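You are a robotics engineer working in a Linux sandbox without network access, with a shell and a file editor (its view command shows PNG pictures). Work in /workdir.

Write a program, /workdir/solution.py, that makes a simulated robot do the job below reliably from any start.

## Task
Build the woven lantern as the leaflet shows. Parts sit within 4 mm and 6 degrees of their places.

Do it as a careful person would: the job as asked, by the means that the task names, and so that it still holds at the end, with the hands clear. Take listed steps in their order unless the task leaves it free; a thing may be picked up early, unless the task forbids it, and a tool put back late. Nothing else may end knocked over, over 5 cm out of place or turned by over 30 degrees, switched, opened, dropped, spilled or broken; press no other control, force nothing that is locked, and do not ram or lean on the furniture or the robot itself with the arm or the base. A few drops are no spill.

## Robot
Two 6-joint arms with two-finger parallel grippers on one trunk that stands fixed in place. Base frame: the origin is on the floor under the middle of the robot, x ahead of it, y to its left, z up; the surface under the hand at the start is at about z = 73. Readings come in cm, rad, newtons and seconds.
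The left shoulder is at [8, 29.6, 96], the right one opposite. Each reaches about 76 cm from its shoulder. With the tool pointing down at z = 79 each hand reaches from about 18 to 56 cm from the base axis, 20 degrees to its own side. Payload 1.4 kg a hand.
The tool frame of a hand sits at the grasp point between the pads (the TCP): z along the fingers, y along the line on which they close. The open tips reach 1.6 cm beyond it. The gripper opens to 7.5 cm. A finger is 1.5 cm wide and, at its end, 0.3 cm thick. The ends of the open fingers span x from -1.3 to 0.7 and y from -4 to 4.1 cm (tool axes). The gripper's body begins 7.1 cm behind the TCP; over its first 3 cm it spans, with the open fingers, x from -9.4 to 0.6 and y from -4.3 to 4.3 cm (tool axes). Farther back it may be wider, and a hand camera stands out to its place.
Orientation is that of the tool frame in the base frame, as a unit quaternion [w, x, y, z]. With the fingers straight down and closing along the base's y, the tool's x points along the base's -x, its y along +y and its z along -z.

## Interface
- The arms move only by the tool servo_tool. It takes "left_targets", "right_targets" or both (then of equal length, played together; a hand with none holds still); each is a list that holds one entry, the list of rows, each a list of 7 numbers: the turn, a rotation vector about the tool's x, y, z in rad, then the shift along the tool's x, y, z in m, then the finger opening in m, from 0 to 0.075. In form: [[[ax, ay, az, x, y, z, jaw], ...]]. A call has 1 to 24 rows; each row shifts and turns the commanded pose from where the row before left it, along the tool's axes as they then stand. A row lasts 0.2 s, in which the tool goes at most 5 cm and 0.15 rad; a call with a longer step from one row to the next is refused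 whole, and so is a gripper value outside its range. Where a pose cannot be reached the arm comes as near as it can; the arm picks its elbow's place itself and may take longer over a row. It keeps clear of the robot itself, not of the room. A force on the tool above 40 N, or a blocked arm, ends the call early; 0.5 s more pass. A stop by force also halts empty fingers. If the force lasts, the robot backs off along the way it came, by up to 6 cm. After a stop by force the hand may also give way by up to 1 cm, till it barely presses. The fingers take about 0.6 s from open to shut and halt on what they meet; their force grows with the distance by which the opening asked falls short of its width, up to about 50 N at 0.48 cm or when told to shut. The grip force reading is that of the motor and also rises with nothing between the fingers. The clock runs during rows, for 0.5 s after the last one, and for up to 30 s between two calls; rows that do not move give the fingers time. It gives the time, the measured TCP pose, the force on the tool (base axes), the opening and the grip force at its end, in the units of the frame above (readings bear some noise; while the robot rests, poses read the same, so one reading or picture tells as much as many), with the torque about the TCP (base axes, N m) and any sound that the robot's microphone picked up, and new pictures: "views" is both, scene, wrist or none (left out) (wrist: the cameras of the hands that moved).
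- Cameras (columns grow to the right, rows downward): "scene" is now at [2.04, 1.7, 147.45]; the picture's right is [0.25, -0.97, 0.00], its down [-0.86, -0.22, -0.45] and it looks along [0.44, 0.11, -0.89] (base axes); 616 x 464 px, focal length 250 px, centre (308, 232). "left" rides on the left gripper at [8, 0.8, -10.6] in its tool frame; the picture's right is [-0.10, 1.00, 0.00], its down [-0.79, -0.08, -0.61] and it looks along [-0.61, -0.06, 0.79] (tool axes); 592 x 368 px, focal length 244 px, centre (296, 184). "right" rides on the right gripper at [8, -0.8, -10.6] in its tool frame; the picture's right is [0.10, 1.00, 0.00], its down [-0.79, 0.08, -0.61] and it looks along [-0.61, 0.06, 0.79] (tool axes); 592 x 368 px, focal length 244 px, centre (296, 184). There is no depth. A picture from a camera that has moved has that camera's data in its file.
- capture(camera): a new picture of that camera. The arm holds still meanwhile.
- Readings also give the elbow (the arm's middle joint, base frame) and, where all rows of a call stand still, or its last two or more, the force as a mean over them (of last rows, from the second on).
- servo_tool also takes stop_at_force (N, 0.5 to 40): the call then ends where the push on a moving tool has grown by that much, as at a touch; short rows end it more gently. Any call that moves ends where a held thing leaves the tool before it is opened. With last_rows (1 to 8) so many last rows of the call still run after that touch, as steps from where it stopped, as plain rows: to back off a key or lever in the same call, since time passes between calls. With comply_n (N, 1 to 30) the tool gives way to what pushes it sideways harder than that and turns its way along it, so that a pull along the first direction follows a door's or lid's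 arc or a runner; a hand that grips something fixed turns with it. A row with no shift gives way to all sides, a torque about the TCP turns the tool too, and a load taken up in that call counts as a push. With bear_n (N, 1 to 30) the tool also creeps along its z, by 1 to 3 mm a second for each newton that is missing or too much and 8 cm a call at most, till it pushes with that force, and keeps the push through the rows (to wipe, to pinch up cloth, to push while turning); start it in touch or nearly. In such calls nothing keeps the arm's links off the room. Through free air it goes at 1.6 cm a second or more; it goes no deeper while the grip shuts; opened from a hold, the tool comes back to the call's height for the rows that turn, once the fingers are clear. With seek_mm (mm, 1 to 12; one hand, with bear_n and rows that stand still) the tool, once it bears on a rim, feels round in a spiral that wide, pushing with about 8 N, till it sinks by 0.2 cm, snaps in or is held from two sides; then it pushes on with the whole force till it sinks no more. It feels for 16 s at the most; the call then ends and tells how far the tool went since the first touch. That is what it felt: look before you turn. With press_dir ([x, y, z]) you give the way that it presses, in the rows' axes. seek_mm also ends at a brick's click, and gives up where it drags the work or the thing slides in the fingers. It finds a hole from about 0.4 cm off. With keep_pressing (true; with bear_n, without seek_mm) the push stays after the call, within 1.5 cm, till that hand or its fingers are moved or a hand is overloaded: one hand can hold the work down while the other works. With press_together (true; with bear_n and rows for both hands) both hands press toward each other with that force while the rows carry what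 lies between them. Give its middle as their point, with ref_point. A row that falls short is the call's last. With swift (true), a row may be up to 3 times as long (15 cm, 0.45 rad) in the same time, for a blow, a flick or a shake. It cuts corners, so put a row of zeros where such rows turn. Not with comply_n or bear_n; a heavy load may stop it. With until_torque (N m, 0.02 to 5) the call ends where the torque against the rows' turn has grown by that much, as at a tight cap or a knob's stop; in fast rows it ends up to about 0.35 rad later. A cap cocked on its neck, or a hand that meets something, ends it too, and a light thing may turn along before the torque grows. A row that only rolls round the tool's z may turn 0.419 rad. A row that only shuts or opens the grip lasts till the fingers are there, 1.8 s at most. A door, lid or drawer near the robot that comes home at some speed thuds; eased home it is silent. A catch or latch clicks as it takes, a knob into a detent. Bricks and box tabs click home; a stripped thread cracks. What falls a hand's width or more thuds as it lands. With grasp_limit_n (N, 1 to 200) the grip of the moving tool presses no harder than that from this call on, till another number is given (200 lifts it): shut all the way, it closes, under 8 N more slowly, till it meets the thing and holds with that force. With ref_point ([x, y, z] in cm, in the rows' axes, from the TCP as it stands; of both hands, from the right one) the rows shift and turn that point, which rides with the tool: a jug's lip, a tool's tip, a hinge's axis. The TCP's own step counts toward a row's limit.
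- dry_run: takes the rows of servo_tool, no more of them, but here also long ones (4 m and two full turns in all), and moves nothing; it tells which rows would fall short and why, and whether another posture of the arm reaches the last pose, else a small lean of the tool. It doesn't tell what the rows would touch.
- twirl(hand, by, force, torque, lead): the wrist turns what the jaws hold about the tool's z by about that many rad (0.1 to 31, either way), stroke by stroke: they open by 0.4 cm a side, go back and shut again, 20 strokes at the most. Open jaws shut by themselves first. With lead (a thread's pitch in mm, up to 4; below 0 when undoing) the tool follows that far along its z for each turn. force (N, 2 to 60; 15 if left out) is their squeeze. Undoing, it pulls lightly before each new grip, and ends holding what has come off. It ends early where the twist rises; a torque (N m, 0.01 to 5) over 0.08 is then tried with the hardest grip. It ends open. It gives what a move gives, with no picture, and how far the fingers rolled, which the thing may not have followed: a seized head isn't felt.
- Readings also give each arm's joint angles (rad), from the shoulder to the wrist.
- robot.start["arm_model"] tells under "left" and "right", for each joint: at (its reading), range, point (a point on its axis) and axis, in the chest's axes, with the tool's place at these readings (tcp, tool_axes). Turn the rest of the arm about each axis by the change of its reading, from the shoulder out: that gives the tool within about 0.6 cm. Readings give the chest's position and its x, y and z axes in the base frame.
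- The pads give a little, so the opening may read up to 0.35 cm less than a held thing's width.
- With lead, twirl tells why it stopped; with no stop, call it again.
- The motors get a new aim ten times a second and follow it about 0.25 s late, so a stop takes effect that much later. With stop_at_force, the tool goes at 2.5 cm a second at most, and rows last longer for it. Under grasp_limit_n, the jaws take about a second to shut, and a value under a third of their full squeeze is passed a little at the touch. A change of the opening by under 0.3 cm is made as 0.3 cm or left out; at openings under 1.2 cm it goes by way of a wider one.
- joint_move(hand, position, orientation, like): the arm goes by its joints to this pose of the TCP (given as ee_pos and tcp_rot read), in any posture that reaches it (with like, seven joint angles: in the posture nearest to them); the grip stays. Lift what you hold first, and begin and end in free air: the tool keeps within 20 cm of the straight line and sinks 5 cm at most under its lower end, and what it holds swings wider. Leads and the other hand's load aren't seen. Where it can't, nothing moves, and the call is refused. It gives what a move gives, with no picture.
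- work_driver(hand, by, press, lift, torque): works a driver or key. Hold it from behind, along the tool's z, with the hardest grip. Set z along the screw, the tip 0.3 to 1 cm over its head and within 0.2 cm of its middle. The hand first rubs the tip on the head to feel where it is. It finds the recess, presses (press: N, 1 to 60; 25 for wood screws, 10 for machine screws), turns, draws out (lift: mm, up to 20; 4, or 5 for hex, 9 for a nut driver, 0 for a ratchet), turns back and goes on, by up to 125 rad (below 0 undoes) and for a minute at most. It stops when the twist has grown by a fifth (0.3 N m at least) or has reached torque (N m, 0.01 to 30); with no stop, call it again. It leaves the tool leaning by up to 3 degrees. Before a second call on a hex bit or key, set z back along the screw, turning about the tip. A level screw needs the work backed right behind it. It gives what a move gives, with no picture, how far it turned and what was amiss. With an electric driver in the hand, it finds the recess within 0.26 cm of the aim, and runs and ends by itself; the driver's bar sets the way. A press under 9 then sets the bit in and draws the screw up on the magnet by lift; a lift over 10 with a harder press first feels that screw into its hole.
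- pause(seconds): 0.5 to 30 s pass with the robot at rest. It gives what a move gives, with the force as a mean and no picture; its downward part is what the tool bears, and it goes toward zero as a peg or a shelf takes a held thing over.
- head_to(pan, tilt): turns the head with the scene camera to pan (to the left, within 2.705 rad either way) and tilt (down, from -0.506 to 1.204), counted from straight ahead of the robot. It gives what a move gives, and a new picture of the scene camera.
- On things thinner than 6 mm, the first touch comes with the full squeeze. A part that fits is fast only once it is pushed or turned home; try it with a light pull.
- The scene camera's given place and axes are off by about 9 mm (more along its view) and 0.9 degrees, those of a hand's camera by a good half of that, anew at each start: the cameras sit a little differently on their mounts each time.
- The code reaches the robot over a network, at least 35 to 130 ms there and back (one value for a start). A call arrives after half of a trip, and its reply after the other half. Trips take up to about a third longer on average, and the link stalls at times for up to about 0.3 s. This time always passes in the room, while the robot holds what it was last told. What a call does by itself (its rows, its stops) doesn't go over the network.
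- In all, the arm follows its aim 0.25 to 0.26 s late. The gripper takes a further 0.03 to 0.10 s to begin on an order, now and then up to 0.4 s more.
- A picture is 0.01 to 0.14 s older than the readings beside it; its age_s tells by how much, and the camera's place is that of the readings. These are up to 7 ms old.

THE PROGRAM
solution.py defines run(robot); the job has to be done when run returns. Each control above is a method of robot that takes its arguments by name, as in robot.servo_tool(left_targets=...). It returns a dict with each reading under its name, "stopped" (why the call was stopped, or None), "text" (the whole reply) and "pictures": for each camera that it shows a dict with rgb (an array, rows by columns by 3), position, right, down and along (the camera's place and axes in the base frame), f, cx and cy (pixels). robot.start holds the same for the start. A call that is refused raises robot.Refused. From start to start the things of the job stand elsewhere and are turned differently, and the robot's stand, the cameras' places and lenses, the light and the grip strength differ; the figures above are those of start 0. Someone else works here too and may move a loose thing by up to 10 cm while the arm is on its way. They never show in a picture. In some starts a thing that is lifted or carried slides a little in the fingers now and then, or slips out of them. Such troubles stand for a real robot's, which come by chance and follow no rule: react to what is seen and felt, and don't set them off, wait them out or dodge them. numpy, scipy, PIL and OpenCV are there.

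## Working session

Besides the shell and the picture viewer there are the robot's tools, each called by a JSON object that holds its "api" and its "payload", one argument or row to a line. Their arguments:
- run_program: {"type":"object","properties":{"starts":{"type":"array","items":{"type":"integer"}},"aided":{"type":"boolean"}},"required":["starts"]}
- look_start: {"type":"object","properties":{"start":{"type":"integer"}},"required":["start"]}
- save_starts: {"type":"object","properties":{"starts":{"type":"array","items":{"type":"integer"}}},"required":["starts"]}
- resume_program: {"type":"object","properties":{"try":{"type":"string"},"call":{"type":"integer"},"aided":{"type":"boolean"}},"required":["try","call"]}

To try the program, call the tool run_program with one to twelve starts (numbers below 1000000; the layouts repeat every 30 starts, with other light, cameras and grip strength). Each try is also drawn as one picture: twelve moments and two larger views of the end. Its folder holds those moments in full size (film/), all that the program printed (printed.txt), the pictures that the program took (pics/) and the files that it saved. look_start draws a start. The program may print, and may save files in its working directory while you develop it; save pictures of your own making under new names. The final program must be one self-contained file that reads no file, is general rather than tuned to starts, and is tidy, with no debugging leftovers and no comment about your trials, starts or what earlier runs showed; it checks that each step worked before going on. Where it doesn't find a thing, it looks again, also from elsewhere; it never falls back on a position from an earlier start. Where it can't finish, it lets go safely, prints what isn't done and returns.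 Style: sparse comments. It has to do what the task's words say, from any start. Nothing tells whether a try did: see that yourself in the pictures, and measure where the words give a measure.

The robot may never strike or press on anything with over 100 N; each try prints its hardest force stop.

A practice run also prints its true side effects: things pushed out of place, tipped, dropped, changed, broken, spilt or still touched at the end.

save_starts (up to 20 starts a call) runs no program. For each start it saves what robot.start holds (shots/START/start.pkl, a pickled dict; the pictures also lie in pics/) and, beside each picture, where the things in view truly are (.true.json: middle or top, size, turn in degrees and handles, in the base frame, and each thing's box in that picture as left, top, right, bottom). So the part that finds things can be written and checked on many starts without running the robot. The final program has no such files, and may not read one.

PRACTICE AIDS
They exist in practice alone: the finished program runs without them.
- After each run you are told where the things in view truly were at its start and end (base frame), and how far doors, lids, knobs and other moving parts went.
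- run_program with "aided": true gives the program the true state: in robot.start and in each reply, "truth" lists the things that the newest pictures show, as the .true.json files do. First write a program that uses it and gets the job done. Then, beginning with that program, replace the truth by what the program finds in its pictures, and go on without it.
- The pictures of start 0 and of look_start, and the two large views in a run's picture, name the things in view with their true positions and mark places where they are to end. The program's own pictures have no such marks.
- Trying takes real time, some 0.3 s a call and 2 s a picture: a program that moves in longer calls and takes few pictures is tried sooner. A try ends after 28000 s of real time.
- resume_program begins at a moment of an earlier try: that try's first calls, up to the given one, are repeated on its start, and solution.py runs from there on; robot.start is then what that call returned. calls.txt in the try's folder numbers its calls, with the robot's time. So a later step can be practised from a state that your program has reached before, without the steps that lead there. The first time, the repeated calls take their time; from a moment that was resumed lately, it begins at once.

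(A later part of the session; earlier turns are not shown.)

View /workdir/s1.png

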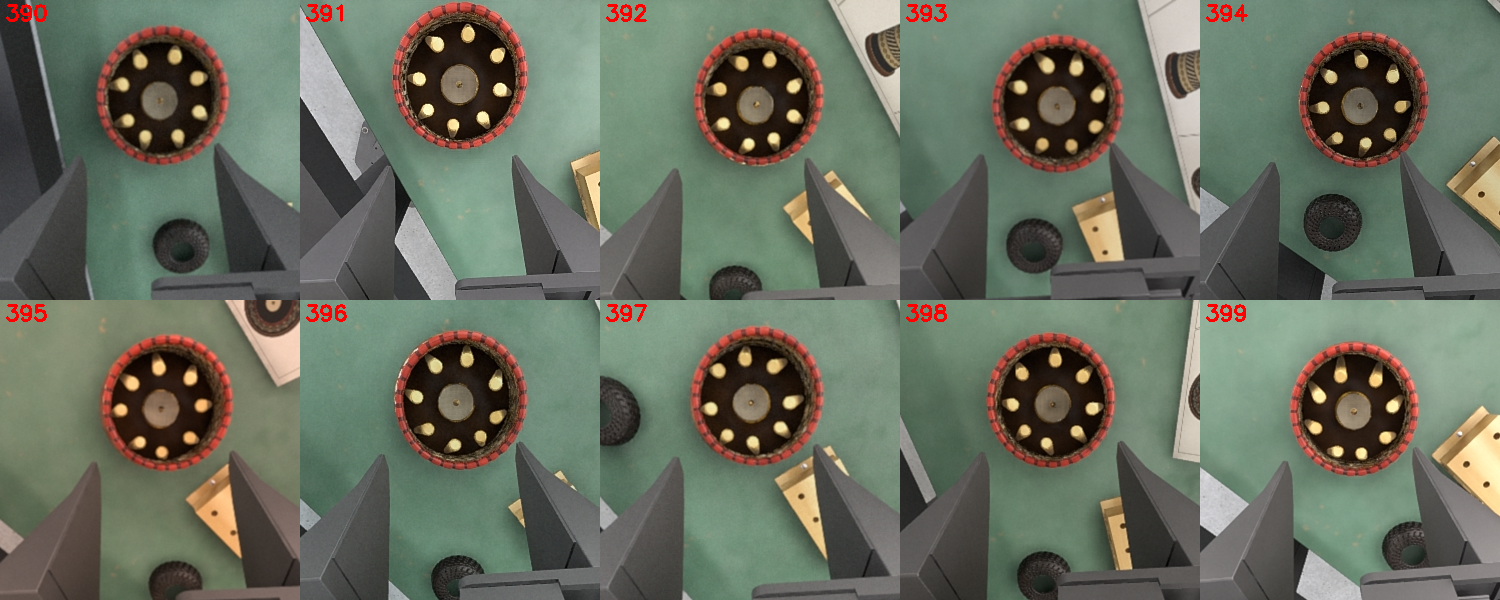

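View /workdir/ends066.png

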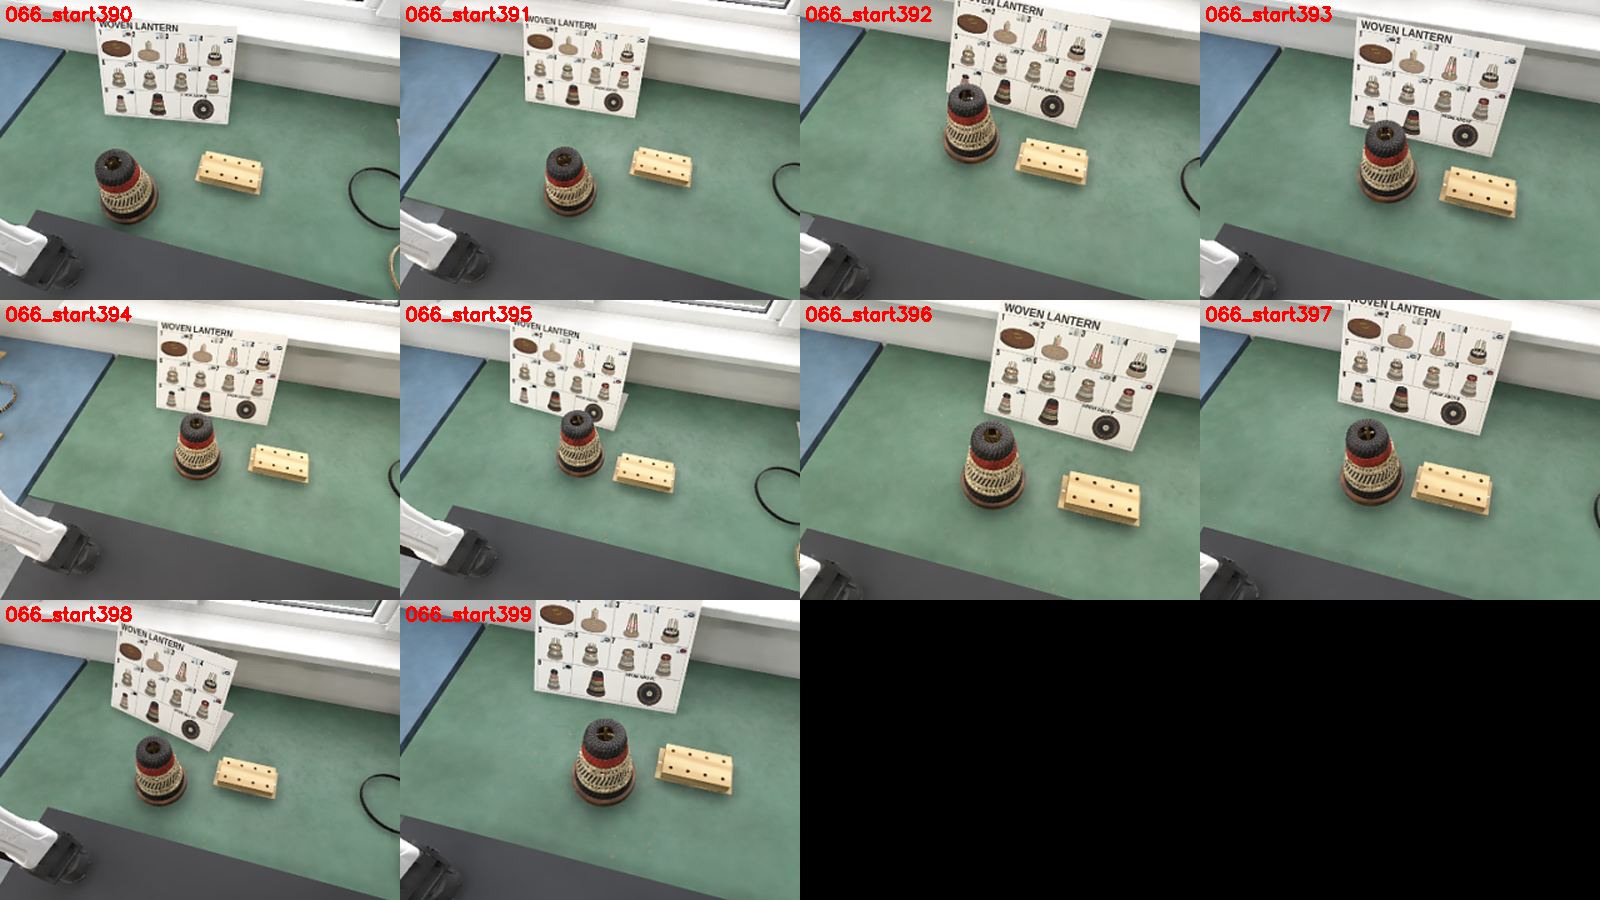

